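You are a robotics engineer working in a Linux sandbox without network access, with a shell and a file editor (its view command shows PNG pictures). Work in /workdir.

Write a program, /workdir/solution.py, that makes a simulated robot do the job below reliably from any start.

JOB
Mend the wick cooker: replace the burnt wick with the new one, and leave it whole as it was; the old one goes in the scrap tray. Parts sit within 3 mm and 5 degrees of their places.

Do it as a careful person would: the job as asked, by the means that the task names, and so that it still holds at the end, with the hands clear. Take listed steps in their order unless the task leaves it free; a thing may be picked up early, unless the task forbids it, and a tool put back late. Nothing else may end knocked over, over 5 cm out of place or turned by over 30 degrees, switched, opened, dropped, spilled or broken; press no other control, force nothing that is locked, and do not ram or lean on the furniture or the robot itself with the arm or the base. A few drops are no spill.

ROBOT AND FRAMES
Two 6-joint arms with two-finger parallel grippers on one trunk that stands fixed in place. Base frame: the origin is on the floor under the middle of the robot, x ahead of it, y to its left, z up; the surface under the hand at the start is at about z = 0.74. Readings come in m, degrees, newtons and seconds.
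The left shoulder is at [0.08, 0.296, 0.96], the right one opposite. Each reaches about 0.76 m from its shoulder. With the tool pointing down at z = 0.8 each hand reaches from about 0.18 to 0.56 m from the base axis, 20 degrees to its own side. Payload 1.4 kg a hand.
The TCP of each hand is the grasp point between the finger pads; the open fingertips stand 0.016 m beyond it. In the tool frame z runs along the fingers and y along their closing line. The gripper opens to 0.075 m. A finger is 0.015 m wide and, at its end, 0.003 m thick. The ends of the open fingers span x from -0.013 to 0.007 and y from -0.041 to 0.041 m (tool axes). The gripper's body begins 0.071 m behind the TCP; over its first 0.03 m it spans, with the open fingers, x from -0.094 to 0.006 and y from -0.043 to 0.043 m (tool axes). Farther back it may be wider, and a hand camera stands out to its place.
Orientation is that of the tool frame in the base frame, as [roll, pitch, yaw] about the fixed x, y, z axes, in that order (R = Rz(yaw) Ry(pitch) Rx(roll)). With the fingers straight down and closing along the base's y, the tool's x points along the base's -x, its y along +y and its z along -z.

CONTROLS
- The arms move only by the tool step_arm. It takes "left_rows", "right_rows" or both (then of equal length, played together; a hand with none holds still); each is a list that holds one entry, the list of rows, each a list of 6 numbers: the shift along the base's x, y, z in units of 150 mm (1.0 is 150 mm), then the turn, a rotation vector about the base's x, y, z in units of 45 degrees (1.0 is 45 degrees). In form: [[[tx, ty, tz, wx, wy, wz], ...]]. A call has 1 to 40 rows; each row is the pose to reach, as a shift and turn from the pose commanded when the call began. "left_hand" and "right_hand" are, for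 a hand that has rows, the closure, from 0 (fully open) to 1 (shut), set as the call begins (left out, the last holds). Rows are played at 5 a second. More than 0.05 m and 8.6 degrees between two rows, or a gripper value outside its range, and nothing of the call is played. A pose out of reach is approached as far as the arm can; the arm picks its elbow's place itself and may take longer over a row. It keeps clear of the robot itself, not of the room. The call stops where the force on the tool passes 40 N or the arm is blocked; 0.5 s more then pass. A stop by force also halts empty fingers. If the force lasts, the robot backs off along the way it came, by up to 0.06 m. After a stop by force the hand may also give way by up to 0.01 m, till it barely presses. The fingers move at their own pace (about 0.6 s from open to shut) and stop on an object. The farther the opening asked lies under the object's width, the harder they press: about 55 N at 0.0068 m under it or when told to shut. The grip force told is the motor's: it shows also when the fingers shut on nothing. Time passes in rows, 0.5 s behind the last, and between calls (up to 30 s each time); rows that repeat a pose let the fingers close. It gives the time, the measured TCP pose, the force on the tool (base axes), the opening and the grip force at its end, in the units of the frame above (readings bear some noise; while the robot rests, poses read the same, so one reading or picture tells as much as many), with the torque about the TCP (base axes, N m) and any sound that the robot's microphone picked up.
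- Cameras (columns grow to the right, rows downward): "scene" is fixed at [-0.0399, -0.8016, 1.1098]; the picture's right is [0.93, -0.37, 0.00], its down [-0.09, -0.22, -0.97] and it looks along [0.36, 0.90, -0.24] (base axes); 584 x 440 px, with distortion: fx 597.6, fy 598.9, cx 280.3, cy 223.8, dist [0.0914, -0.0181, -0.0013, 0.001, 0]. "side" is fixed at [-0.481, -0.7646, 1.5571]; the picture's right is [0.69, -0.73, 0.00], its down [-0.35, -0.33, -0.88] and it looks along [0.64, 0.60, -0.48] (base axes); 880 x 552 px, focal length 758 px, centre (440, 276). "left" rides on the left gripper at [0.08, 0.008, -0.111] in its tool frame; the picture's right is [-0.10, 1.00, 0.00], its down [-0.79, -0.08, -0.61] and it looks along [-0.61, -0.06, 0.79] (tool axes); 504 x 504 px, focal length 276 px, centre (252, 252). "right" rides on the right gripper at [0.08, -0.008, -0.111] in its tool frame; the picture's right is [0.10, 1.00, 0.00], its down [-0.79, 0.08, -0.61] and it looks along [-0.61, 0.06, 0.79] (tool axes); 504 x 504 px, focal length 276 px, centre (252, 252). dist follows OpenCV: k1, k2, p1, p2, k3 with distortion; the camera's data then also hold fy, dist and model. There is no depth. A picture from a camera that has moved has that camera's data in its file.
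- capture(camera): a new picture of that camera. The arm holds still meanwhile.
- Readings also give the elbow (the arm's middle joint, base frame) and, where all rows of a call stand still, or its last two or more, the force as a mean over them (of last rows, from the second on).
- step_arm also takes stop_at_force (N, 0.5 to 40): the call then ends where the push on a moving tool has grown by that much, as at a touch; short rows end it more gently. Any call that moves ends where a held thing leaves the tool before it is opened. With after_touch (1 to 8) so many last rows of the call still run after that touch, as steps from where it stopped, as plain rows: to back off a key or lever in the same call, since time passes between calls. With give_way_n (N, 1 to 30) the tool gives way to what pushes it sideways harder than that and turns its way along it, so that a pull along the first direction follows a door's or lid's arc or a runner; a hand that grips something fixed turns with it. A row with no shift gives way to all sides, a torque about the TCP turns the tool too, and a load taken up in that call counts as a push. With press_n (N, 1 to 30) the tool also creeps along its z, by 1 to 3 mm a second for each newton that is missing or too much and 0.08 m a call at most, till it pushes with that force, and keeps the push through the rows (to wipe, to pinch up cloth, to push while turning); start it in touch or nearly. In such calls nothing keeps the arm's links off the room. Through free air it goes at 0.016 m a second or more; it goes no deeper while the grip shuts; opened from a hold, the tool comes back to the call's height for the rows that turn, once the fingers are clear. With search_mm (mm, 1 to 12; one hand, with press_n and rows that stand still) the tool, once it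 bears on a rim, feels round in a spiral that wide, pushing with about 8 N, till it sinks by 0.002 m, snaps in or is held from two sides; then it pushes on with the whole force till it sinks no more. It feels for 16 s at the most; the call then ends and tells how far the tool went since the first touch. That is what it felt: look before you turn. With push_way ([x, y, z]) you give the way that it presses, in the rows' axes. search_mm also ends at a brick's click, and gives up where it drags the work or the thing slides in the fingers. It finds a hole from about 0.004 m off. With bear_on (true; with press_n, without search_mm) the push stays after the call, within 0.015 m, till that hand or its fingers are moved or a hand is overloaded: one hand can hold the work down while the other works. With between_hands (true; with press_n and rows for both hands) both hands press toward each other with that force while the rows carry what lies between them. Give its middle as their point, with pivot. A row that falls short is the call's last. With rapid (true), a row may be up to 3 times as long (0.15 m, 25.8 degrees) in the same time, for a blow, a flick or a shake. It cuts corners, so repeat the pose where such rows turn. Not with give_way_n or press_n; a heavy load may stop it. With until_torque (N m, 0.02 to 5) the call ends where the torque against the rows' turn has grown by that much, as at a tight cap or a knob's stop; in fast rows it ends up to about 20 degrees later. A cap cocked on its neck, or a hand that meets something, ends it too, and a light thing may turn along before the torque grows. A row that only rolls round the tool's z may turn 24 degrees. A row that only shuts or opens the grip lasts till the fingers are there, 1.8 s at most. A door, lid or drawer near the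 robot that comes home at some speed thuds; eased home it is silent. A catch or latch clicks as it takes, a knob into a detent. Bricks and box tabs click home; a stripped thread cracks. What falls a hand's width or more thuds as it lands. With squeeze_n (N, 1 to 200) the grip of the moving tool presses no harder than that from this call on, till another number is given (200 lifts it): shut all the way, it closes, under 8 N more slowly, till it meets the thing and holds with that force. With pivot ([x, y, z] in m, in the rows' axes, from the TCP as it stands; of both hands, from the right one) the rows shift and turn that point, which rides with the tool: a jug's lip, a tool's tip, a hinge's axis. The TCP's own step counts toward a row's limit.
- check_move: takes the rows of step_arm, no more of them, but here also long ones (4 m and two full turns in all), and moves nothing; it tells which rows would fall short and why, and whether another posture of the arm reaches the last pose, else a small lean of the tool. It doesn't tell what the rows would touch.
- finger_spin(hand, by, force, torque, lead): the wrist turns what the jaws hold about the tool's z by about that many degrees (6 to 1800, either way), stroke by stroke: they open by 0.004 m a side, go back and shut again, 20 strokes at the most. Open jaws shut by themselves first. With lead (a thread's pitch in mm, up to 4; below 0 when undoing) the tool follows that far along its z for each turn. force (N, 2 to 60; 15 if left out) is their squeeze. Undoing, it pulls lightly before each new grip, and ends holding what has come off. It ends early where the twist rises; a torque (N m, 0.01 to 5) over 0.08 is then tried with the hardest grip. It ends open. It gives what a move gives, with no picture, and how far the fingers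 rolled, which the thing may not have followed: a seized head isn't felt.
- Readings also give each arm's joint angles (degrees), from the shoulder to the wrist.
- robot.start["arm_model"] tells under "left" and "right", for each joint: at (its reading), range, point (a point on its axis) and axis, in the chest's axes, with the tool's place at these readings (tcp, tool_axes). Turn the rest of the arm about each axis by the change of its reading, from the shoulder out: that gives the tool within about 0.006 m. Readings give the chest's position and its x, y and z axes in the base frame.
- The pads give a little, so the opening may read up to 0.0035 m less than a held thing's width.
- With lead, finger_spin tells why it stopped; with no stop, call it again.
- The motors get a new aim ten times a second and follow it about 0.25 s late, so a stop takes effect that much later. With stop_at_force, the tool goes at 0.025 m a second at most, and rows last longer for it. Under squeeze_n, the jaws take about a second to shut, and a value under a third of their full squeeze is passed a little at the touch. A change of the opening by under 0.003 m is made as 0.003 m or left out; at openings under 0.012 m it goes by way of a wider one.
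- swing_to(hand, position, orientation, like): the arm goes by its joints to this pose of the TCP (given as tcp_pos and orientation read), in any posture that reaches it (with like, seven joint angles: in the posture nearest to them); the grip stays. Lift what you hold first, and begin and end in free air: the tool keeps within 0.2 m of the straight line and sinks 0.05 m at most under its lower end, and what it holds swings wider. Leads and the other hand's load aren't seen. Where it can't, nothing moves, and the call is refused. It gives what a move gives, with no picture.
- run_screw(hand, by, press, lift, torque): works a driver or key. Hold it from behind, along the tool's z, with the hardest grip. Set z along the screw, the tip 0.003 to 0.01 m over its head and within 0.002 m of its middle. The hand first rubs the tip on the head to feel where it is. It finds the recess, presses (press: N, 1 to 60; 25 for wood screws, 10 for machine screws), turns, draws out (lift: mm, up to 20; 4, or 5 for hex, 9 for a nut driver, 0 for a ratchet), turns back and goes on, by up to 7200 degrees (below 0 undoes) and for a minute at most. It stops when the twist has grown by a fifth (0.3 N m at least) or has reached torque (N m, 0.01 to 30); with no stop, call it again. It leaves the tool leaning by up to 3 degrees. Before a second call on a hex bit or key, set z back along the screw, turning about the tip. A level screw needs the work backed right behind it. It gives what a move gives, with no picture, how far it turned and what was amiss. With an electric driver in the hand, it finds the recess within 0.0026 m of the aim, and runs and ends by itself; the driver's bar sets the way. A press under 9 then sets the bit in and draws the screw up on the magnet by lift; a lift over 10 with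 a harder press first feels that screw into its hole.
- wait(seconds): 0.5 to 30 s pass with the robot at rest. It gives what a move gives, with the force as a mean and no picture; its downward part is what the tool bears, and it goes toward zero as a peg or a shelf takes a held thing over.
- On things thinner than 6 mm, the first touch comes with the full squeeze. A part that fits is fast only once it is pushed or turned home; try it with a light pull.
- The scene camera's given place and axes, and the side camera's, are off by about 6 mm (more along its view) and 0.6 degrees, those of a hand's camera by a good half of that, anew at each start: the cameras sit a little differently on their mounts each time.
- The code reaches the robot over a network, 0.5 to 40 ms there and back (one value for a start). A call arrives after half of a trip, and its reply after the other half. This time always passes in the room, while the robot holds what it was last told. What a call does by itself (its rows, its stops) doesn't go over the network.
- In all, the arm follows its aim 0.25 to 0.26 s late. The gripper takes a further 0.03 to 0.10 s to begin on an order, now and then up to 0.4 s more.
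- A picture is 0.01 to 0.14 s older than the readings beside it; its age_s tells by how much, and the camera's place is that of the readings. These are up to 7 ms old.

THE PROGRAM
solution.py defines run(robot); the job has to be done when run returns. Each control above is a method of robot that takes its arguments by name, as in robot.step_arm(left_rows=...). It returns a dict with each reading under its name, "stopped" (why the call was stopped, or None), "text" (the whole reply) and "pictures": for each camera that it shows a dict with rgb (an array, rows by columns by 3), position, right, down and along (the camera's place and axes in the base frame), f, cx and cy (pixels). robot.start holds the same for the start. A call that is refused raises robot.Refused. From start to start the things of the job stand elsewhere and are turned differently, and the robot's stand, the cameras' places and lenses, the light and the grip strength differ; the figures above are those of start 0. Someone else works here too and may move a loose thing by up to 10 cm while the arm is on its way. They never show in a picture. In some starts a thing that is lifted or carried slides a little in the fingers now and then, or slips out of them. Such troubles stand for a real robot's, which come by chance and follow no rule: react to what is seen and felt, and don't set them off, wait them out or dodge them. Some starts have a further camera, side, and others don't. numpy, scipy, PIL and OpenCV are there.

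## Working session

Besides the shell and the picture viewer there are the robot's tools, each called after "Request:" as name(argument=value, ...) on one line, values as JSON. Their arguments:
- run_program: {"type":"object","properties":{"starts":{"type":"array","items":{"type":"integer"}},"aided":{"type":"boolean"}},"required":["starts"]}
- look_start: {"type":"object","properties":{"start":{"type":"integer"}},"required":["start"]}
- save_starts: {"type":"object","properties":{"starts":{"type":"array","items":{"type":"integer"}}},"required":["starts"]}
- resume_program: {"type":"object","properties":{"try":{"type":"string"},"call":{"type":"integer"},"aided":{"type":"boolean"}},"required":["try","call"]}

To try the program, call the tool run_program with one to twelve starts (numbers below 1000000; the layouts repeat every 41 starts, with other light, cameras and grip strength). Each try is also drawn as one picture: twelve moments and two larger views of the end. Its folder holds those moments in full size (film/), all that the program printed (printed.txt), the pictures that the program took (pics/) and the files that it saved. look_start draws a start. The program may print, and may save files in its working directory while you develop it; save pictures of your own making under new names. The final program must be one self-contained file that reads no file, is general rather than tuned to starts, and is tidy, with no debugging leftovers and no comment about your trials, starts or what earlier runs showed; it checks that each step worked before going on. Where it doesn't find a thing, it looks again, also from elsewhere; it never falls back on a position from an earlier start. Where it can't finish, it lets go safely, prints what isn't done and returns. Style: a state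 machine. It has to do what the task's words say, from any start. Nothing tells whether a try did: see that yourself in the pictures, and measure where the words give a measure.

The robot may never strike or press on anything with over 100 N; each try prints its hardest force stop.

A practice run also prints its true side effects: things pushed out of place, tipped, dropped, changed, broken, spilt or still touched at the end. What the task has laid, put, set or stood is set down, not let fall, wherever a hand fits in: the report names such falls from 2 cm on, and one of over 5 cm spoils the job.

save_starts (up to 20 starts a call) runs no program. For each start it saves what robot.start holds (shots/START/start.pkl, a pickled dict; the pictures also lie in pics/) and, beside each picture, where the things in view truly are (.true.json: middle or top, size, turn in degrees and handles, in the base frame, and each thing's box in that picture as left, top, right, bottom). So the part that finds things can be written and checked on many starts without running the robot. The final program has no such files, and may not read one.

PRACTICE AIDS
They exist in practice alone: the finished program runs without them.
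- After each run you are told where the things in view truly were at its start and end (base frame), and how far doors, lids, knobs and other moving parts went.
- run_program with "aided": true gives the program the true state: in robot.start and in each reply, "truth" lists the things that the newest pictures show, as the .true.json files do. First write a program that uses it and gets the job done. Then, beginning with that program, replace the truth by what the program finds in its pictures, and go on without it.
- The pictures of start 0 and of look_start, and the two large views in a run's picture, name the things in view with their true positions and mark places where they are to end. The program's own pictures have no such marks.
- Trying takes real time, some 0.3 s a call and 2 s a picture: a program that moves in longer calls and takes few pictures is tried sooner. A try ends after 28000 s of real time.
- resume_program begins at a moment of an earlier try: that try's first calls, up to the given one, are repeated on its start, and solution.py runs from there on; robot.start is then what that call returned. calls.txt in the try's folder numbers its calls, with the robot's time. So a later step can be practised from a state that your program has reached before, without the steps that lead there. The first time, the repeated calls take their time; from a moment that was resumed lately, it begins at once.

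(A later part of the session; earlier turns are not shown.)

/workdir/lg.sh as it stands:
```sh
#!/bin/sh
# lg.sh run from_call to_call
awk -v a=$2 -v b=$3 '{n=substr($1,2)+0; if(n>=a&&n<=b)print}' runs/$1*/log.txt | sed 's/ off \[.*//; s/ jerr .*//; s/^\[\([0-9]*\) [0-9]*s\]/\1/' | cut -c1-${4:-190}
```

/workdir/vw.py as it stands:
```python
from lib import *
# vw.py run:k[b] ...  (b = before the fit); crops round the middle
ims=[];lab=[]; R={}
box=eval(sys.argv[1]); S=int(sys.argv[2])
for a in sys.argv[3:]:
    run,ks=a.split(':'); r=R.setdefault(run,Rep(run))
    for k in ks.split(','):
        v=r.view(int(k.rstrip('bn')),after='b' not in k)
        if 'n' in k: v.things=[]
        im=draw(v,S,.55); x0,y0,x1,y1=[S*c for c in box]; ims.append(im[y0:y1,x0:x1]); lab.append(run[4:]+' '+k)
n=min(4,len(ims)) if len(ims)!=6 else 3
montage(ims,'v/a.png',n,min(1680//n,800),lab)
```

View /workdir/v/a.png

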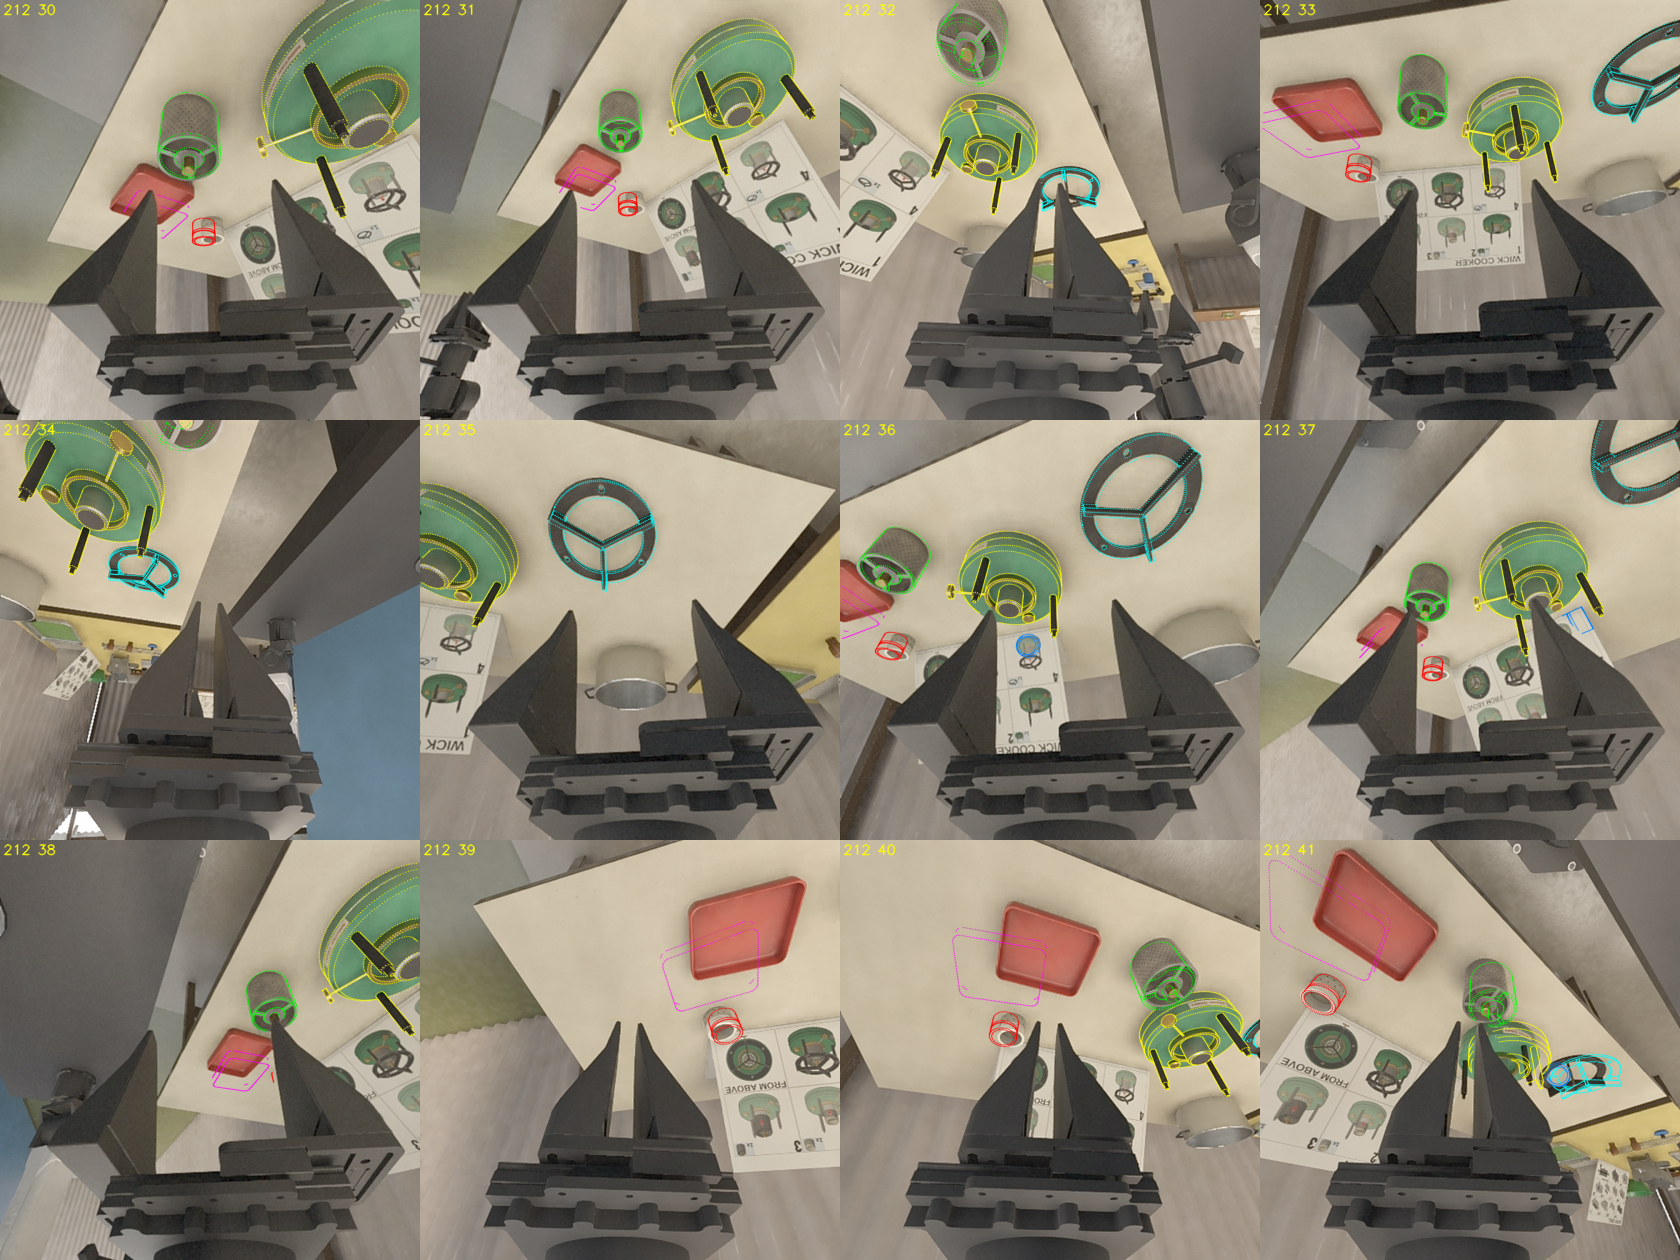

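```bash
cd /workdir && ./lg.sh 014_start212 6 21 200 | grep -v follow; python3 vw.py "(0,0,504,504)" 1 014_start212:4,5,7,8; grep -c nofit runs/01[34]*/log.txt | tr '\n' ' '; for f in runs/014*/log.txt; do echo $f $(awk '/== pick/{exit} /nofit \[.*,.*\] \[|nofit \[.scrap/{printf "%s ", $0}' $f | cut -c1-250); done
```

```text
6 LOOK 3 right [245.2 -483.1 1029.3]
6    mount 0.71 [-0.0 0.1 3.1 -0.4 -0.1 -0.5]
7   grip l 0.01 -> 0.0103
9 LOOK 4 left [302.4 211.5 1027.2]
9    nofit  []
9    fit scrap tray q0.86 at[449.0 -288.2] 97.1
9    nofit ['new wick'] [0.48, 0.47]
11 LOOK 5 left [208.6 87.9 1030.9]
11    fit cooker q0.62 at[472.0 132.2] 98.7
11    nofit ['new wick'] [0.32, 0.28]
13 LOOK 6 left [311.8 368.3 1033.4]
13    fit cooker q0.71 d[5.4 -2.0 0.0 0.0 0.0 -0.8] at[477.4 130.2] -22.0
13    nofit ['new wick'] [0.14]
14   grip r 0.01 -> 0.0105
17 LOOK 7 right [257.0 -131.1 1028.4]
17    nofit ['scrap tray'] [0.28, 0.21, 0.12, 0.05, 0.01, 0.0]
17    fit new wick q0.80 at[579.8 -260.9] -0.0
19 LOOK 8 right [320.0 -276.9 1030.9]
19    nofit ['cooker', 'scrap tray', 'new wick'] [0.04, 0.02, 0.01, 0.01, 0.01, 0.01]
19  plan pan support left cost 2.4 lean 20 swing 0 to table [410.0 370.0 740.0]
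19 == pick left pan support 
runs/013_start124/log.txt:3 runs/013_start132/log.txt:11 runs/013_start147/log.txt:4 runs/013_start162/log.txt:17 runs/013_start166/log.txt:1 runs/013_start177/log.txt:4 runs/014_start212/log.txt:103 runs/014_start215/log.txt:146 runs/014_start216/log.txt:1 runs/014_start217/log.txt:9 runs/014_start221/log.txt:6 runs/014_start227/log.txt:6 runs/014_start228/log.txt:1 runs/014_start231/log.txt:3 runs/014_start232/log.txt:0 runs/014_start234/log.txt:3 runs/014_start235/log.txt:6 runs/014_start238/log.txt:0 runs/014_start212/log.txt [17 40s] nofit ['scrap tray'] [0.28, 0.21, 0.12, 0.05, 0.01, 0.0] [19 44s] nofit ['cooker', 'scrap tray', 'new wick'] [0.04, 0.02, 0.01, 0.01, 0.01, 0.01]
runs/014_start215/log.txt
runs/014_start216/log.txt
runs/014_start217/log.txt [18 38s] nofit ['cooker', 'new wick'] [0.1, 0.09, 0.04, 0.03, 0.03, 0.03]
runs/014_start221/log.txt [17 34s] nofit ['scrap tray', 'new wick'] [0.17, 0.12, 0.12, 0.12, 0.12, 0.01] [19 38s] nofit ['cooker', 'scrap tray', 'new wick'] [0.3, 0.17, 0.17, 0.17, 0.06, 0.01]
runs/014_start227/log.txt
runs/014_start228/log.txt
runs/014_start231/log.txt
runs/014_start232/log.txt
runs/014_start234/log.txt
runs/014_start235/log.txt
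runs/014_start238/log.txt
```

View /workdir/v/a.png

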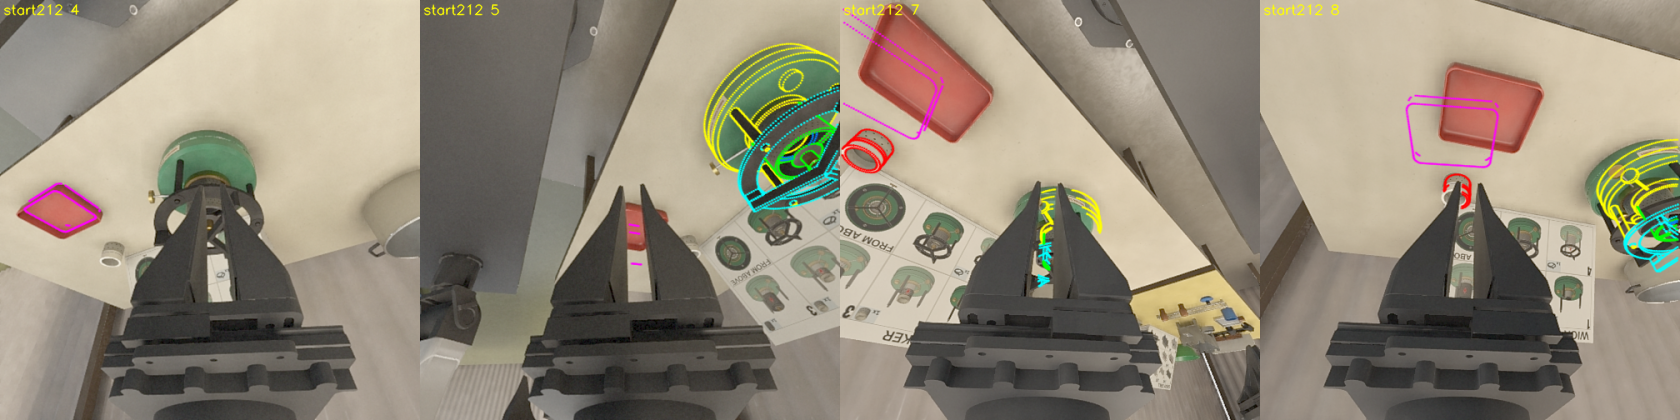

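```bash
cd /workdir && ls && wc -l src/*.py dev.py && cat mk.sh && cat src/00_head.py src/10_geom.py src/20_shape.py
```

```text
ba.py
baf.py
calib.py
dev.py
dims.json
ex_base.py
ex_dis.py
ex_id.py
fo.py
fr.py
fr2.py
kin.py
lg.sh
lib.py
mk.sh
mont.py
obs0.pkl
obs8.pkl
old
pics
plot.py
pu.py
runs
shots
sim.py
solution.py
src
start0
sub.py
t1.py
t10.py
t11.py
t12.py
t13.py
t14.py
t15.py
t16.py
t17.py
t18.py
t2.py
t3.py
t4.py
t5.py
t6.py
t7.py
t8.py
t9.py
tab.py
v
vw.py
    34 src/00_head.py
   109 src/10_geom.py
   128 src/20_shape.py
   217 src/25_parts.py
   296 src/30_view.py
    51 src/40_chain.py
   184 src/45_arm.py
   261 src/50_scene.py
   296 src/60_plan.py
   241 src/70_skills.py
   160 src/80_job.py
    85 dev.py
  2062 total
#!/bin/sh
cd /workdir; cat src/*.py > solution.py; [ "$1" = final ] || cat dev.py >> solution.py; python3 -c "import ast;ast.parse(open('solution.py').read())"; wc -l solution.py
import collections
import contextlib
import functools
import itertools

import cv2
import numpy as np
from scipy.linalg import block_diag
from scipy.ndimage import maximum_filter1d
from scipy.spatial import ConvexHull
from scipy.spatial.transform import Rotation

TABLE = 0.74            # height of the table top
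TABLE_MIDDLE = (0.45, 0.0)
OPEN = 0.075            # widest opening of a gripper

# The cooker, measured from the middle of its foot; its control knob points along -y.
DECK = 0.055
COLLAR_TOP = 0.069
TUBE_TOP = 0.099
LEG_TOP = 0.140
PIN_TOP = 0.152
LEG_CIRCLE = 0.0791
LEG_ANGLES = (90, 210, 330)
BAR_ANGLES = (30, 150, 270)

# The round bodies of its parts: bore, radius and height.
SUPPORT_RING = (0.068, 0.090, 0.0058)
CHIMNEY_TUBE = (0.0353, 0.0391, 0.0795)
WICK_TUBE = (0.0231, 0.028, 0.050)

TRAY_SIZE = np.array([0.148, 0.118, 0.029])
TRAY_FLOOR = 0.004

# ---------------------------------------------------------------- geometry

UP = np.array([0.0, 0.0, 1.0])


def rot(vector):
    return cv2.Rodrigues(np.asarray(vector, float))[0]


def rotvec(matrix):
    return Rotation.from_matrix(matrix[:3, :3]).as_rotvec()


def rot_z(degrees):
    return rot(UP * np.radians(degrees))


def unit(v):
    return v / np.maximum(np.linalg.norm(v, axis=-1, keepdims=True), 1e-12)


def squared(matrix):
    """The rotation nearest to the matrix."""
    u, _, vt = np.linalg.svd(np.asarray(matrix, float))
    return u @ vt


def pose(position=(0, 0, 0), rotation=None):
    T = np.eye(4)
    T[:3, 3] = position
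    if rotation is not None:
        T[:3, :3] = rotation
    return T


def inverse(T):
    return pose(-T[:3, :3].T @ T[:3, 3], T[:3, :3].T)


def apply(T, points):
    return np.asarray(points, float) @ T[:3, :3].T + T[:3, 3]


def shifted(T, shift):
    return pose(T[:3, 3] + shift, T[:3, :3])


def nudged(T, step):
    """T shifted by step[:3] and turned about its own origin by step[3:], in the outer axes."""
    return pose(T[:3, 3] + step[:3], rot(step[3:]) @ T[:3, :3])


def difference(A, B):
    """The step that nudges B onto A."""
    return np.r_[A[:3, 3] - B[:3, 3], rotvec(A[:3, :3] @ B[:3, :3].T)]


def wrap(angle, period=360.0):
    return (angle + period / 2) % period - period / 2


def bearing(v):
    return float(np.degrees(np.arctan2(v[1], v[0])))


def angle_between(a, b):
    return float(np.degrees(np.arctan2(np.linalg.norm(np.cross(a, b)), a @ b)))


def swing(a, b):
    """The shortest rotation that takes direction a to direction b."""
    return rot(unit(np.cross(a, b)) * np.radians(angle_between(a, b)))


def polar(radius, degrees, z=0.0):
    a = np.radians(degrees)
    return np.array([radius * np.cos(a), radius * np.sin(a), z])


def ring_points(radius, z, count=24):
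    return np.array([polar(radius, 360 * k / count, z) for k in range(count)])


def box_corners(low, high):
    return np.array(list(itertools.product(*zip(low, high))), float)


def tool_rotation(heading, lean):
    """Fingers closing level, pointing down but leant forward by lean degrees toward the heading."""
    return rot_z(heading) @ rot([0, -np.radians(lean), 0]) @ np.diag([-1.0, 1.0, -1.0])


def heading_of(tool):
    return bearing(tool[:3, 1]) - 90


def lean_of(tool):
    return bearing(np.roll(rot_z(-heading_of(tool)) @ tool[:3, 2], 1) * [-1, 1, 1])


def tilt_of(T):
    return angle_between(T[:3, 2], UP)


def turn_of(T):
    """How far a pose that is about upright is turned about the vertical."""
    return bearing([T[0, 0] + T[1, 1], T[1, 0] - T[0, 1]])


# ---------------------------------------------------------------- shapes

class Shape:
    """A rigid thing as its creases, its round walls (for outlines) and the solids that hide things."""

    SPACING = 0.003
    COARSE = 0.015
    SKIN = 0.0003

    def __init__(self):
        self.points, self.tangents = np.zeros((0, 3)), np.zeros((0, 3))
        self.walls, self.tubes, self.hulls = [], [], []
        self.cloud = np.zeros((0, 3))

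    def crease(self, points, tangents):
        self.points = np.vstack([self.points, points])
        self.tangents = np.vstack([self.tangents, np.broadcast_to(tangents, points.shape)])

    def line(self, a, b):
        a, b = np.asarray(a, float), np.asarray(b, float)
        n = max(1, round(np.linalg.norm(b - a) / self.SPACING))
        self.crease(a + np.outer((np.arange(n) + 0.5) / n, b - a), unit(b - a))

    def circle(self, radius, z, frame=np.eye(4), sweep=2 * np.pi):
        n = max(8, round(sweep * radius / self.SPACING))
        a = sweep * (np.arange(n) + 0.5) / n
        self.crease(apply(frame, np.c_[radius * np.cos(a), radius * np.sin(a), np.full(n, z)]),
                    np.c_[-np.sin(a), np.cos(a), np.zeros(n)] @ frame[:3, :3].T)

    def wall(self, r0, z0, r1, z1, frame=np.eye(4), bore=0.0):
        """A cylinder or cone about the frame's z, solid down to the bore."""
        self.walls.append((frame, r0, z0, r1, z1, max(1, round((z1 - z0) / self.SPACING * 1.5))))
        self.tubes.append((inverse(frame), bore, min(r0, r1), z0, z1))
        for share in np.linspace(0, 1, 2 + int((z1 - z0) / self.COARSE)):
            radius = r0 + share * (r1 - r0)
            ring = ring_points(radius, z0 + share * (z1 - z0), 4 + int(6 * radius / self.COARSE))
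            self.cloud = np.vstack([self.cloud, apply(frame, ring)])

    def tube(self, bore, radius, z0, z1, frame=np.eye(4)):
        self.wall(radius, z0, radius, z1, frame, bore)
        for r in (bore, radius):
            if r > 0:
                self.circle(r, z0, frame)
                self.circle(r, z1, frame)

    def hull(self, corners):
        solid = ConvexHull(corners)
        self.hulls.append(np.unique(solid.equations.round(7), axis=0))
        for i, j in {pair for face in solid.simplices for pair in itertools.combinations(sorted(face), 2)}:
            a, b = solid.points[[i, j]]
            self.cloud = np.vstack([self.cloud, np.linspace(a, b, 2 + int(np.linalg.norm(b - a) / self.COARSE))])

    def box(self, low, high, frame=np.eye(4)):
        corners = apply(frame, box_corners(low, high))
        for i, j in itertools.combinations(range(8), 2):
            if i ^ j in (1, 2, 4):
                self.line(corners[i], corners[j])
        self.hull(corners)

    def edges(self, eye):
        """Points and tangents of all creases and of the outlines seen from the eye (own frame)."""
        points, tangents = [self.points], [self.tangents]
        for frame, r0, z0, r1, z1, n in self.walls:
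            e = apply(inverse(frame), eye)
            cosine = (r0 + (e[2] - z0) * (r1 - r0) / (z1 - z0)) / max(np.hypot(e[0], e[1]), 1e-6)
            if abs(cosine) >= 1:
                continue
            along = (np.arange(n) + 0.5) / n
            for side in (-1, 1):
                angle = bearing(e) + side * np.degrees(np.arccos(cosine))
                a, b = apply(frame, [polar(r0, angle, z0), polar(r1, angle, z1)])
                points.append(a + np.outer(along, b - a))
                tangents.append(np.tile(unit(b - a), (n, 1)))
        return np.vstack(points), np.vstack(tangents)

    def hides(self, eye, points):
        """Which of the points this shape hides from the eye (all in its own frame)."""
        hidden = np.zeros(len(points), bool)
        skin = self.SKIN
        with np.errstate(divide="ignore", invalid="ignore"):
            for frame, bore, radius, z0, z1 in self.tubes:
                e = apply(frame, eye)
                d = apply(frame, points) - e
                ta, tb = (z0 + skin - e[2]) / d[:, 2], (z1 - skin - e[2]) / d[:, 2]
                enter, leave = np.maximum(np.minimum(ta, tb), 0), np.minimum(np.maximum(ta, tb), 1)
                a = d[:, 0] ** 2 + d[:, 1] ** 2
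                middle = -(d[:, :2] @ e[:2]) / a
                miss = e[:2] @ e[:2] - middle ** 2 * a
                half = np.sqrt(((radius - skin) ** 2 - miss) / a)
                enter, leave = np.maximum(enter, middle - half), np.minimum(leave, middle + half)
                hit = enter < leave
                if bore > 0:
                    half = np.sqrt(((bore + skin) ** 2 - miss) / a)
                    hit &= ~((enter > middle - half) & (leave < middle + half))
                hidden |= hit
            for planes in self.hulls:
                outside = planes[:, :3] @ eye + planes[:, 3] + skin
                rate = (points - eye) @ planes[:, :3].T
                t = -outside / rate
                enter = np.where(rate < 0, t, 0).max(axis=1, initial=0)
                leave = np.where(rate >= 0, t, 1).min(axis=1, initial=1)
                hidden |= enter < leave
        return hidden

    def distance(self, points):
        """A lower bound of how far the nearest of the points (own frame) is from the solids."""
        nearest = np.inf
        for frame, bore, radius, z0, z1 in self.tubes:
            p = apply(frame, points)
            r = np.hypot(p[:, 0], p[:, 1])
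            radial = np.maximum(r - radius, bore - r if bore > 0 else -1.0)
            axial = np.maximum(z0 - p[:, 2], p[:, 2] - z1)
            outside = np.hypot(np.maximum(radial, 0), np.maximum(axial, 0))
            nearest = min(nearest, (outside + np.minimum(np.maximum(radial, axial), 0)).min())
        for planes in self.hulls:
            nearest = min(nearest, (points @ planes[:, :3].T + planes[:, 3]).max(axis=1).min())
        return nearest


def gap(shape, place, other, other_place, enough=0.04):
    """The room between two placed shapes, measured up to enough."""
    room = enough
    between = inverse(other_place) @ place
    for points, solid in ((apply(between, shape.cloud), other), (apply(inverse(between), other.cloud), shape)):
        near = ((points > solid.cloud.min(axis=0) - enough) & (points < solid.cloud.max(axis=0) + enough)).all(axis=1)
        if near.any():
            room = min(room, solid.distance(points[near]))
    return room
```

```bash
cd /workdir && cat src/25_parts.py src/30_view.py
```

```text
# ---------------------------------------------------------------- the things of the job

def cooker_shape():
    shape = Shape()
    shape.wall(0.095, 0.0044, 0.095, 0.0482)
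    shape.wall(0.095, 0.0482, 0.089, DECK)
    shape.wall(0.0225, DECK, 0.0225, 0.0958)
    shape.wall(0.0225, 0.0958, 0.0185, TUBE_TOP)
    for radius, z in ((0.095, 0.0044), (0.095, 0.026), (0.095, 0.0482), (0.089, DECK),
                      (0.0225, DECK), (0.0225, 0.0958), (0.0185, TUBE_TOP)):
        shape.circle(radius, z)
    shape.tube(0.0416, 0.046, DECK, COLLAR_TOP)
    for angle in LEG_ANGLES:
        leg = pose(polar(LEG_CIRCLE, angle))
        shape.tube(0, 0.0063, DECK, LEG_TOP, leg)
        shape.wall(0.0038, LEG_TOP, 0.0038, 0.1497, leg)
        shape.wall(0.0038, 0.1497, 0.0019, PIN_TOP, leg)
        shape.circle(0.0019, PIN_TOP, leg)
    shape.tube(0, 0.0119, DECK, 0.064, pose(polar(0.0682, 31)))
    spindle = pose([0, 0, 0.0623], rot([np.pi / 2, 0, 0]))
    shape.wall(0.0012, 0.046, 0.0012, 0.104, spindle)
    shape.tube(0, 0.0128, 0.104, 0.110, spindle)
    return shape


def tube_shape(bore, radius, height):
    shape = Shape()
    shape.tube(bore, radius, 0, height)
    return shape


def support_shape():
    shape = tube_shape(*SUPPORT_RING)
    for angle in BAR_ANGLES:
        bar = pose(rotation=rot_z(angle))
        shape.box([0, -0.0032, 0.0183], [0.0889, 0.0032, 0.0333], bar)
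        shape.box([0.0681, -0.0032, 0.0058], [0.0889, 0.0032, 0.0193], bar)
    for angle in LEG_ANGLES:
        shape.circle(0.0043, 0.0063, pose(polar(LEG_CIRCLE, angle)))
    return shape


def chimney_shape():
    shape = tube_shape(*CHIMNEY_TUBE)
    shape.tube(0, 0.0181, 0.079, 0.0795)
    shape.tube(0, 0.0076, 0.0795, 0.099)
    for angle in (0, 120, 240):
        shape.box([0.0171, -0.003, 0.079], [0.0363, 0.003, 0.0795], pose(rotation=rot_z(angle)))
    return shape


def wick_shape():
    shape = tube_shape(*WICK_TUBE)
    for z in (0.0281, 0.0333, 0.0347):
        shape.circle(0.028, z)
    return shape


def tray_shape():
    shape = Shape()
    corner, wall, height = 0.015, 0.002, TRAY_SIZE[2]
    for quarter in range(4):
        side = pose(rotation=rot_z(90 * quarter))
        x, y = np.roll(TRAY_SIZE[:2], quarter) / 2
        for inset, z in ((0, 0.006), (wall, height)):
            shape.line(*apply(side, [[x - inset, corner - y, z], [x - inset, y - corner, z]]))
            shape.circle(corner - inset, z, side @ pose([x - corner, y - corner, 0]), np.pi / 2)
        shape.hull(apply(side, box_corners([x - wall, corner / 2 - y, 0], [x, y - corner / 2, height])))
    shape.hull(box_corners([*(wall - TRAY_SIZE[:2] / 2), 0], [*(TRAY_SIZE[:2] / 2 - wall), TRAY_FLOOR]))
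    return shape


def finger_edges(opening, side, frame):
    """The finger edges that a hand's own camera sees, put into the given frame."""
    corners = 0.001 * np.array([
        [6.52, 2.08, 15.94], [6.37, 7.21, -11.63], [6.62, 22.1, -47.73], [5.56, -0.54, 14.48], [-5.39, 0.07, 15.96],
        [-17.28, 0.03, 2.25], [-56.04, 2.37, -42.27], [9.4, 2.71, -62.97], [7.17, 22.44, -61.43]])
    shape = Shape()
    shape.SPACING = 0.0015
    for sign in (-1, 1):
        finger = apply(frame, (corners + [0, opening / 2, 0]) * [1, sign, 1])
        heel = [(7, 8)] if (sign < 0) == (side == "left") else []
        for i, j in [(0, 1), (1, 2), (3, 4), (4, 5), (5, 6), (3, 7), (0, 3)] + heel:
            shape.line(finger[i], finger[j])
    return shape


@functools.lru_cache(None)
def hand_shape(opening, margin=0.0):
    """The fingers and the gripper's body, in the tool frame."""
    shape = Shape()
    outline = [(6.5, 16, 2.5), (-5.5, 16, 2.5), (7, -48, 22.5), (9, -63, 23), (-56, -42, 12), (-76, -63, 23)]
    finger = 0.001 * np.array([[x, y, z] for x, z, thickness in outline for y in (0, thickness)])
    finger += margin * np.sign(finger - [0, 0.001, 0])
    for sign in (-1, 1):
        shape.hull((finger + [0, opening / 2, 0]) * [1, sign, 1])
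    half = max(0.048, opening / 2 + 0.024) + margin
    shape.hull(box_corners([-0.094, -half, -0.105], [0.010, half, -0.062 + margin]))
    shape.wall(0.042, -0.23, 0.042, -0.105, pose([-0.042, 0, 0]))
    return shape


def camera_shape():
    """The hand camera and its stalk, in the tool frame."""
    shape = Shape()
    shape.hull(np.vstack([box_corners([0.068, -0.026, -0.135], [0.103, 0.026, -0.098]),
                          box_corners([-0.01, -0.01, -0.18], [0, 0.01, -0.15])]))
    return shape


def trunk_shape():
    """The shelf on which the arms stand."""
    shape = Shape()
    shape.hull(box_corners([-0.05, -0.42, 0.84], [0.15, 0.42, 0.895]))
    return shape


def is_green(rgb, _):
    return (rgb[..., 1] > 1.25 * rgb[..., 0] + 4) & (rgb[..., 1] > rgb[..., 2])


def is_red(rgb, _):
    return rgb[..., 0] > 1.5 * np.maximum(rgb[..., 1], rgb[..., 2]) + 10


def is_pale(rgb, white):
    return rgb.min(axis=-1) > 0.45 * white


def is_dark(rgb, white):
    return rgb.mean(axis=-1) < 0.55 * white


def is_brass(rgb, _):
    return rgb[..., 0] > 1.45 * rgb[..., 2] + 4


class Thing:
    """A thing and where it is believed to be: on the table, on another thing or in a hand.

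    marks: points of it that have the given colour; period: the turn after which it looks the same, 0 if it is round."""

    def __init__(self, name, shape, colour=None, marks=None, period=360):
        self.name, self.shape = name, shape
        self.colour, self.marks, self.period = colour, marks, period
        self.parent, self.local = None, None
        self.last_seen, self.fallen = None, False

    @property
    def radius(self):
        return np.linalg.norm(self.shape.points[:, :2], axis=1).max()

    @property
    def known(self):
        return self.local is not None and (not isinstance(self.parent, Thing) or self.parent.known)

    @property
    def place(self):
        return self.local if self.parent is None else self.parent.place @ self.local

    def relative(self, place):
        local = place if self.parent is None else inverse(self.parent.place) @ place
        return pose(local[:3, 3], squared(local[:3, :3]))

    def put(self, place, parent=None):
        self.parent = parent
        self.local = self.relative(place)

    def lose(self):
        self.last_seen = self.place
        self.parent, self.local = None, None

    def lineage(self):
        """The thing itself and all that carries it."""
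        if isinstance(self.parent, Thing):
            return [self, *self.parent.lineage()]
        return [self] if self.parent is None else [self, self.parent]


class Part(Thing):
    """A part of the cooker that comes off.

    pad: the height at which it is pinched; width: what it measures there; opening and force: of the fingers.
    seat, entry, clear: the height of its foot over the cooker's when it sits, first engages and is drawn free."""

    def __init__(self, *looks, body, weight, pad, width, opening, force, seat, entry, clear):
        super().__init__(*looks)
        self.body, self.end_for_end = tube_shape(*body), pose(body[2] * UP, rot([np.pi, 0, 0]))
        self.weight, self.pad, self.width, self.opening, self.force = weight, pad, width, opening, force
        self.seat, self.entry, self.clear = seat, entry, clear
        self.top = self.shape.points[:, 2].max()

    @property
    def tipped(self):
        return tilt_of(self.place) > 25

    def rests(self, tilts, lifts=(0.0,)):
        """Poses of the body over a spot of the table: tilted in every direction, with its lowest point so high."""
        step, rests = 0.8 / np.hypot(self.radius, self.top / 2), []
        for tilt, lift in itertools.product(tilts, lifts):
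            count = max(1, round(360 * np.sin(np.radians(tilt)) / min(step, 15)))
            for k in range(count):
                turn = rot(polar(np.radians(tilt), 360 * k / count))
                cloud = self.body.cloud @ turn.T
                if lift + np.ptp(cloud[:, 2]) / 2 < PIN_TOP + 0.02:
                    rests.append(pose([*-cloud.mean(axis=0)[:2], lift - cloud[:, 2].min()], turn))
        return rests

    def grasp(self, heading, lean, along=0.0):
        """The tool's pose in the part's frame."""
        return pose(polar(along, heading, self.pad), tool_rotation(heading, lean)) @ pose([0, 0, -0.009])

    def fills(self, opening):
        """Whether fingers shut to this opening have the part between them."""
        return self.width / 2 < opening < self.width + 0.006


# ---------------------------------------------------------------- pictures and fitting

class View:
    """A picture from a hand's camera, which follows the arm's calibration."""

    def __init__(self, picture, arm, things):
        self.arm, self.things = arm, things
        self.rgb = np.ascontiguousarray(picture["rgb"][:, :, :3], np.float32)
        self.height, self.width = self.rgb.shape[:2]
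        self.focal = float(picture["f"])
        self.centre = np.array([picture["cx"], picture["cy"]], float) - 0.5
        self.smooth = cv2.GaussianBlur(self.rgb, (0, 0), 0.6)
        self.white = float(np.percentile(self.rgb[:self.height // 2].mean(axis=-1), 85))
        self.hand = hand_shape(round(arm.opening, 3), 0.0015)
        self.update()

    def update(self):
        self.camera = self.arm.place @ self.arm.mount
        self.eye = self.camera[:3, 3]

    def project(self, points):
        c = (points - self.eye) @ self.camera[:3, :3]
        return c[..., :2] / np.maximum(c[..., 2:], 1e-3) * self.focal + self.centre

    def gradient(self, points, normals):
        """How fast each point's pixel moves along its normal as the point moves."""
        c = (points - self.eye) @ self.camera[:3, :3]
        depth = np.maximum(c[:, 2:], 1e-3)
        return np.c_[normals, -(normals * c[:, :2] / depth).sum(axis=1)] @ self.camera[:3, :3].T * self.focal / depth

    def inside(self, pixels, margin=2):
        return ((pixels >= margin) & (pixels <= np.array([self.width, self.height]) - 1 - margin)).all(axis=-1)

    def sees(self, points, ignore=None):
        """Which points lie in the picture with neither the hand nor a known thing before them."""
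        seen = self.inside(self.project(points)) & ((points - self.eye) @ self.camera[:3, 2] > 0.02)
        solids = [(thing.shape, thing.place) for thing in self.things if thing.known and ignore not in thing.lineage()]
        for shape, place in solids + ([(self.hand, self.arm.place)] if self.hand else []):
            back = inverse(place)
            seen[seen] = ~shape.hides(apply(back, self.eye), apply(back, points[seen]))
        return seen

    def sample(self, pixels, image=None):
        pixels = np.asarray(pixels, np.float32)
        grid = pixels.reshape(len(pixels), -1, 2)
        values = cv2.remap(self.smooth if image is None else image, grid[..., 0], grid[..., 1], cv2.INTER_LINEAR)
        return values.reshape(pixels.shape[:-1] + values.shape[2:])

    def outline(self, thing):
        """The thing's visible edge points (own frame), their pixels and pixel normals."""
        place = thing.place
        points, tangents = thing.shape.edges(apply(inverse(place), self.eye))
        keep = self.sees(apply(place, points))
        points, tangents = points[keep], tangents[keep]
        pixels = self.project(apply(place, points))
        along = self.project(apply(place, points + 1e-4 * tangents)) - pixels
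        return points, pixels, unit(along)[:, ::-1] * [1, -1]

    def edge_candidates(self, pixels, normals, reach, count=4):
        """Offsets along each normal at which the picture has an edge, and how clear each is (0 to 1)."""
        steps = np.arange(-reach - 1.5, reach + 1.6, 0.5)
        line = pixels[:, None] + steps[None, :, None] * normals[:, None]
        side = (normals[:, ::-1] * [1, -1])[:, None]
        before, middle, after = (self.sample(line + k * side) for k in (-1.2, 0, 1.2))
        profile = (before + middle + after) / 3
        across = np.linalg.norm(profile[:, 2:] - profile[:, :-2], axis=-1)
        lengthwise = np.linalg.norm(after - before, axis=-1)[:, 1:-1] / 2.4
        level = profile[:, 1:-1].mean(axis=-1)
        a, b, c = across[:, :-2], across[:, 1:-1], across[:, 2:]
        strength = np.maximum(b - 1.5 * lengthwise[:, 1:-1], 0) / (3 + 0.06 * level[:, 1:-1])
        strength *= (b > a) & (b >= c) & (b > 0.4 * maximum_filter1d(across, 11, axis=1)[:, 1:-1])
        strength *= self.inside(line[:, 2:-2], 3)
        offsets = steps[2:-2] + 0.25 * (a - c) / np.minimum(a - 2 * b + c, -1e-6)
        best = np.argsort(-strength, axis=1)[:, :count]
        strength = np.take_along_axis(strength, best, 1)
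        offsets = np.clip(np.take_along_axis(offsets, best, 1), -reach - 1, reach + 1)
        return offsets, strength ** 2 / (1 + strength ** 2)

    def match(self, thing):
        """The share of the thing's outline that lies on edges; nothing if too little of it shows."""
        _, pixels, normals = self.outline(thing)
        if len(pixels) < 25:
            return 0.0
        offsets, strength = self.edge_candidates(pixels, normals, 3)
        return float((strength * (np.abs(offsets) < 1.2)).max(axis=1).mean())

    def wrong_colour(self, thing):
        marks = apply(thing.place, thing.marks)
        marks = marks[self.sees(marks)]
        return len(marks) >= 4 and thing.colour(self.sample(self.project(marks)), self.white).mean() < 0.4

    def shown(self, thing):
        """The share of the thing that is in the picture and behind nothing else."""
        return self.sees(apply(thing.place, thing.shape.points[::4]), ignore=thing).mean()

    def patches(self):
        """Labels for the smooth stretches that have the colour of the picture's bright upper half: the table."""
        log = np.log(cv2.GaussianBlur(self.rgb, (0, 0), 1.3) + 8)
        light = log.mean(axis=-1)
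        tint = log - light[..., None]
        slope = np.hypot(*(np.linalg.norm(cv2.Sobel(log, cv2.CV_32F, *order, scale=1 / 8), axis=-1)
                           for order in ((1, 0), (0, 1))))
        low, high = np.percentile(light[:self.height // 2], (70, 95))
        typical = (light >= low) & (light <= high) & (np.arange(self.height) < self.height // 2)[:, None]
        alike = np.linalg.norm(tint - np.median(tint[typical], axis=0), axis=-1) < 0.1
        alike &= (light > low - 0.55) & (slope < max(0.026, 3 * np.median(slope[typical])))
        alike = cv2.morphologyEx(alike.astype(np.uint8), cv2.MORPH_OPEN, np.ones((5, 5)))
        _, labels, stats, _ = cv2.connectedComponentsWithStats(alike, connectivity=4)
        return labels * (stats[:, cv2.CC_STAT_AREA] > 600)[labels]

    def edge_maps(self):
        """For eight directions of the normal, how clear an edge lies near each pixel, less the clutter around."""
        gx, gy = (cv2.Sobel(self.smooth, cv2.CV_32F, *order, scale=1 / 8) for order in ((1, 0), (0, 1)))
        scale = 3 + 0.06 * self.smooth.mean(axis=-1)
        maps = []
        for angle in np.arange(8) * np.pi / 8:
            c, s = float(np.cos(angle)), float(np.sin(angle))
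            across, lengthwise = np.linalg.norm(gx * c + gy * s, axis=-1), np.linalg.norm(gy * c - gx * s, axis=-1)
            strength = (np.maximum(across - 1.5 * lengthwise, 0) / scale) ** 2
            near = cv2.GaussianBlur(cv2.dilate(strength / (1 + strength), np.ones((3, 3))), (0, 0), 1.0)
            maps.append(near - 0.7 * cv2.blur(near, (21, 21)))
        return np.array(maps)

    def unexplained_edges(self):
        """The edge maps without the hand and without the outlines of the things that are known."""
        grid = np.dstack(np.meshgrid(np.arange(4, self.width, 8), np.arange(4, self.height, 8)))
        rays = np.dstack([(grid - self.centre) / self.focal, np.ones(grid.shape[:2])]).reshape(-1, 3)
        hand = self.hand.hides(self.arm.mount[:3, 3], apply(self.arm.mount, 0.25 * rays)).reshape(grid.shape[:2])
        taken = cv2.resize(hand.astype(np.uint8), (self.width, self.height), interpolation=cv2.INTER_NEAREST)
        for thing in self.things:
            for pixel in self.outline(thing)[1].round().astype(int) if thing.known else ():
                cv2.circle(taken, pixel.tolist(), 2, 1, -1)
        return self.edge_maps * (1 - taken)


WIDE = ((24, 12), (16, 8), (10, 5), (6, 3), (4, 1.5), (3, 0.8))
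NARROW = WIDE[3:] + WIDE[-1:]
MIDDLING = WIDE[2:]


def spread(shift, lift, tilt, turn):
    """How far a thing may be from where it is believed: sideways, in height (m), tilted and turned (degrees)."""
    return np.r_[shift, shift, lift, np.radians([tilt, tilt, turn])]


class Fit:
    """Moves the free things, and the arm's joint offsets, till their outlines lie on the picture's edges.

    The beliefs are left as they were until the fit is accepted."""

    def __init__(self, view, free, schedule, start=None):
        self.view, self.free = view, free
        arm = view.arm
        before = self.state()
        for thing, local in (start or {}).items():
            thing.local = local
        shown = [thing for thing in view.things if thing.known and any(t in free for t in thing.lineage())]
        prior = block_diag(np.linalg.inv(arm.doubt), *map(self.certainty, free))
        moved = np.zeros(len(prior))
        for reach, blur in schedule:
            outlines = [(thing, *view.outline(thing)) for thing in shown]
            edges = [(*item, *view.edge_candidates(*item[2:], reach)) for item in outlines if len(item[1])]
            for _ in range(3):
                information, pull = prior.copy(), -prior @ moved
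                for thing, points, pixels, normals, offsets, strength in edges:
                    points = apply(thing.place, points)
                    misses = offsets - ((view.project(points) - pixels) * normals).sum(axis=1, keepdims=True)
                    weights = strength * np.exp(-0.5 * (misses / blur) ** 2)
                    weights /= (weights.sum(axis=1, keepdims=True) + 0.15) * 4 * blur ** 2
                    slopes = self.slopes(thing, points, normals)
                    information += slopes.T @ (slopes * weights.sum(axis=1, keepdims=True))
                    pull += slopes.T @ (weights * misses).sum(axis=1)
                step = np.linalg.solve(information, pull)
                moved += step
                self.advance(step)
        self.matches = {thing: view.match(thing) for thing in shown}
        self.quality = min(self.matches[thing] for thing in free)
        self.shown = min(view.shown(thing) for thing in free)
        self.miscoloured = any(view.wrong_colour(thing) for thing in free if thing.colour)
        counts = [len(points) for _, points, _, _ in outlines]
        self.score = np.dot(list(self.matches.values()), counts) / max(sum(counts), 1)
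        self.strain = np.abs(moved[6:] / np.concatenate(list(free.values()))).max()
        self.doubt = np.linalg.inv(information)[:6, :6]
        self.result = self.state()
        self.places = {thing: thing.place for thing in free}
        self.locals = {thing: thing.local for thing in free}
        self.restore(before)
        surprise = [np.linalg.norm(difference(self.locals[thing], thing.local) / free[thing]) for thing in free if thing.known]
        self.merit = self.score - 0.025 * min(max(surprise, default=0), 4)

    def certainty(self, thing):
        """How firmly the thing is held where it starts; a round one isn't let spin."""
        axis = np.r_[0, 0, 0, thing.place[:3, 2]]
        return np.diag(self.free[thing] ** -2) + np.outer(axis, axis) * 1e6 * (not thing.period)

    def polished(self):
        """The fit, carried on from its result for as long as its start holds it back."""
        fit = self
        for _ in range(3):
            if fit.strain > 1.5:
                fit = Fit(self.view, self.free, MIDDLING, fit.locals)
        return max(self, fit, key=lambda either: either.score)

    def varied(self, thing, change):
        """A further fit, begun from this one's result with the thing turned in its own frame."""
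        return Fit(self.view, self.free, NARROW, {**self.locals, thing: self.locals[thing] @ change})

    def slopes(self, thing, points, normals):
        """How each edge point's pixel moves with each of the unknowns."""
        arm, lineage = self.view.arm, thing.lineage()
        gradient = self.view.gradient(points, normals)

        def about(carrier):
            if carrier not in lineage and carrier is not arm:
                return np.zeros((len(points), 6))
            return np.c_[gradient, np.cross(points - carrier.place[:3, 3], gradient)]

        return np.hstack([-about(arm) @ arm.jacobian * (arm not in lineage), *map(about, self.free)])

    def advance(self, step):
        steps = step.reshape(-1, 6)
        places = [thing.relative(nudged(thing.place, change)) for thing, change in zip(self.free, steps[1:])]
        self.restore((self.view.arm.offsets + steps[0], places))

    def state(self):
        return self.view.arm.offsets, [thing.local for thing in self.free]

    def restore(self, state):
        self.view.arm.calibrate(state[0])
        for thing, local in zip(self.free, state[1]):
            thing.local = local
        self.view.update()

    def accept(self):
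        self.restore(self.result)
        self.view.arm.doubt = self.doubt


def table_grid(step, centre, radius):
    """Points of the table's plane within the radius, in front of the robot."""
    ticks = step * np.arange(-round(radius / step), round(radius / step) + 1)
    points = np.array([[centre[0] + x, centre[1] + y, TABLE] for x in ticks for y in ticks
                       if np.hypot(x, y) <= radius + step / 2])
    return points[(points[:, 0] > 0.08) & (points[:, 0] < 0.85)]


def best_apart(scored, count, apart=0.02):
    """The best of the (score, place) pairs, no two of them at the same spot and tilted alike."""
    chosen = []
    for _, place in sorted(scored, key=lambda pair: -pair[0]):
        if len(chosen) < count and all(np.linalg.norm((place - other)[:3, 2:] * [0.05, 1]) > apart for other in chosen):
            chosen.append(place)
    return chosen


def colour_guesses(view, thing, radius, height):
    """Spots where a drum of this size would cover much of the thing's colour and no bare table."""
    step = 0.005
    x, y = np.meshgrid(np.arange(0.1, 0.85, step), np.arange(-0.65, 0.65, step), indexing="ij")
    ticks = np.arange(-radius, radius + step / 2, step)
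    disc = np.hypot(*np.meshgrid(ticks, ticks)) <= radius
    evidence = thing.colour(view.smooth, view.white).astype(np.float32) - (view.patches > 0)
    layers = [view.sample(view.project(np.stack([x, y, np.full_like(x, TABLE + z)], axis=-1)), evidence)
              for z in (0.005, height / 2, height)]
    score = cv2.filter2D(np.mean(layers, axis=0), -1, disc / disc.sum(), borderType=cv2.BORDER_CONSTANT)
    peaks = (score == cv2.dilate(score, np.ones((15, 15)))) & (score > 0.15)
    return best_apart([(s, pose([*spot, TABLE])) for s, *spot in zip(score[peaks], x[peaks], y[peaks])], 2, radius)


def outline_guesses(view, shape, rests, centre, radius, count):
    """Places near the centre at which the shape, resting in one of the given ways, would explain the edges best."""
    ticks = np.linspace(-0.048, 0.048, 25)
    shifts = np.array([[x, y, 0] for x in ticks for y in ticks])
    lens = np.array([[view.focal, 0, 0], [0, view.focal, 0], [*view.centre + 0.5, 1]])
    to_picture = (view.camera[:3, :3] @ lens).astype(np.float32)
    offsets = (shifts @ to_picture).astype(np.float32).T[:, :, None]
    edges, scored = np.pad(view.unexplained_edges(), ((0, 0), (0, 1), (0, 1))), []
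    spots = table_grid(0.096, centre, radius)
    for spot, rest in itertools.product(spots[view.inside(view.project(spots), -60)], rests):
        place = shifted(rest, spot)
        eye = apply(inverse(place), view.eye)
        points, tangents = shape.edges(eye)
        facing = np.flatnonzero(~shape.hides(eye, points))
        facing = facing[::1 + len(facing) // 120]
        points, ahead = apply(place, points[facing]), apply(place, points[facing] + 1e-4 * tangents[facing])
        along = view.project(ahead) - view.project(points)
        ways = np.round(np.arctan2(-along[:, 0], along[:, 1]) * 8 / np.pi).astype(int) % 8
        x, y, depth = offsets + ((points - view.eye).astype(np.float32) @ to_picture).T[:, None]
        columns, rows = (np.clip(value / depth, -1, size).astype(int) for value, size in ((x, view.width), (y, view.height)))
        scores = edges[ways, rows, columns].mean(axis=1)
        scored.append((scores.max(), shifted(place, shifts[scores.argmax()])))
    return best_apart(scored, count)
```

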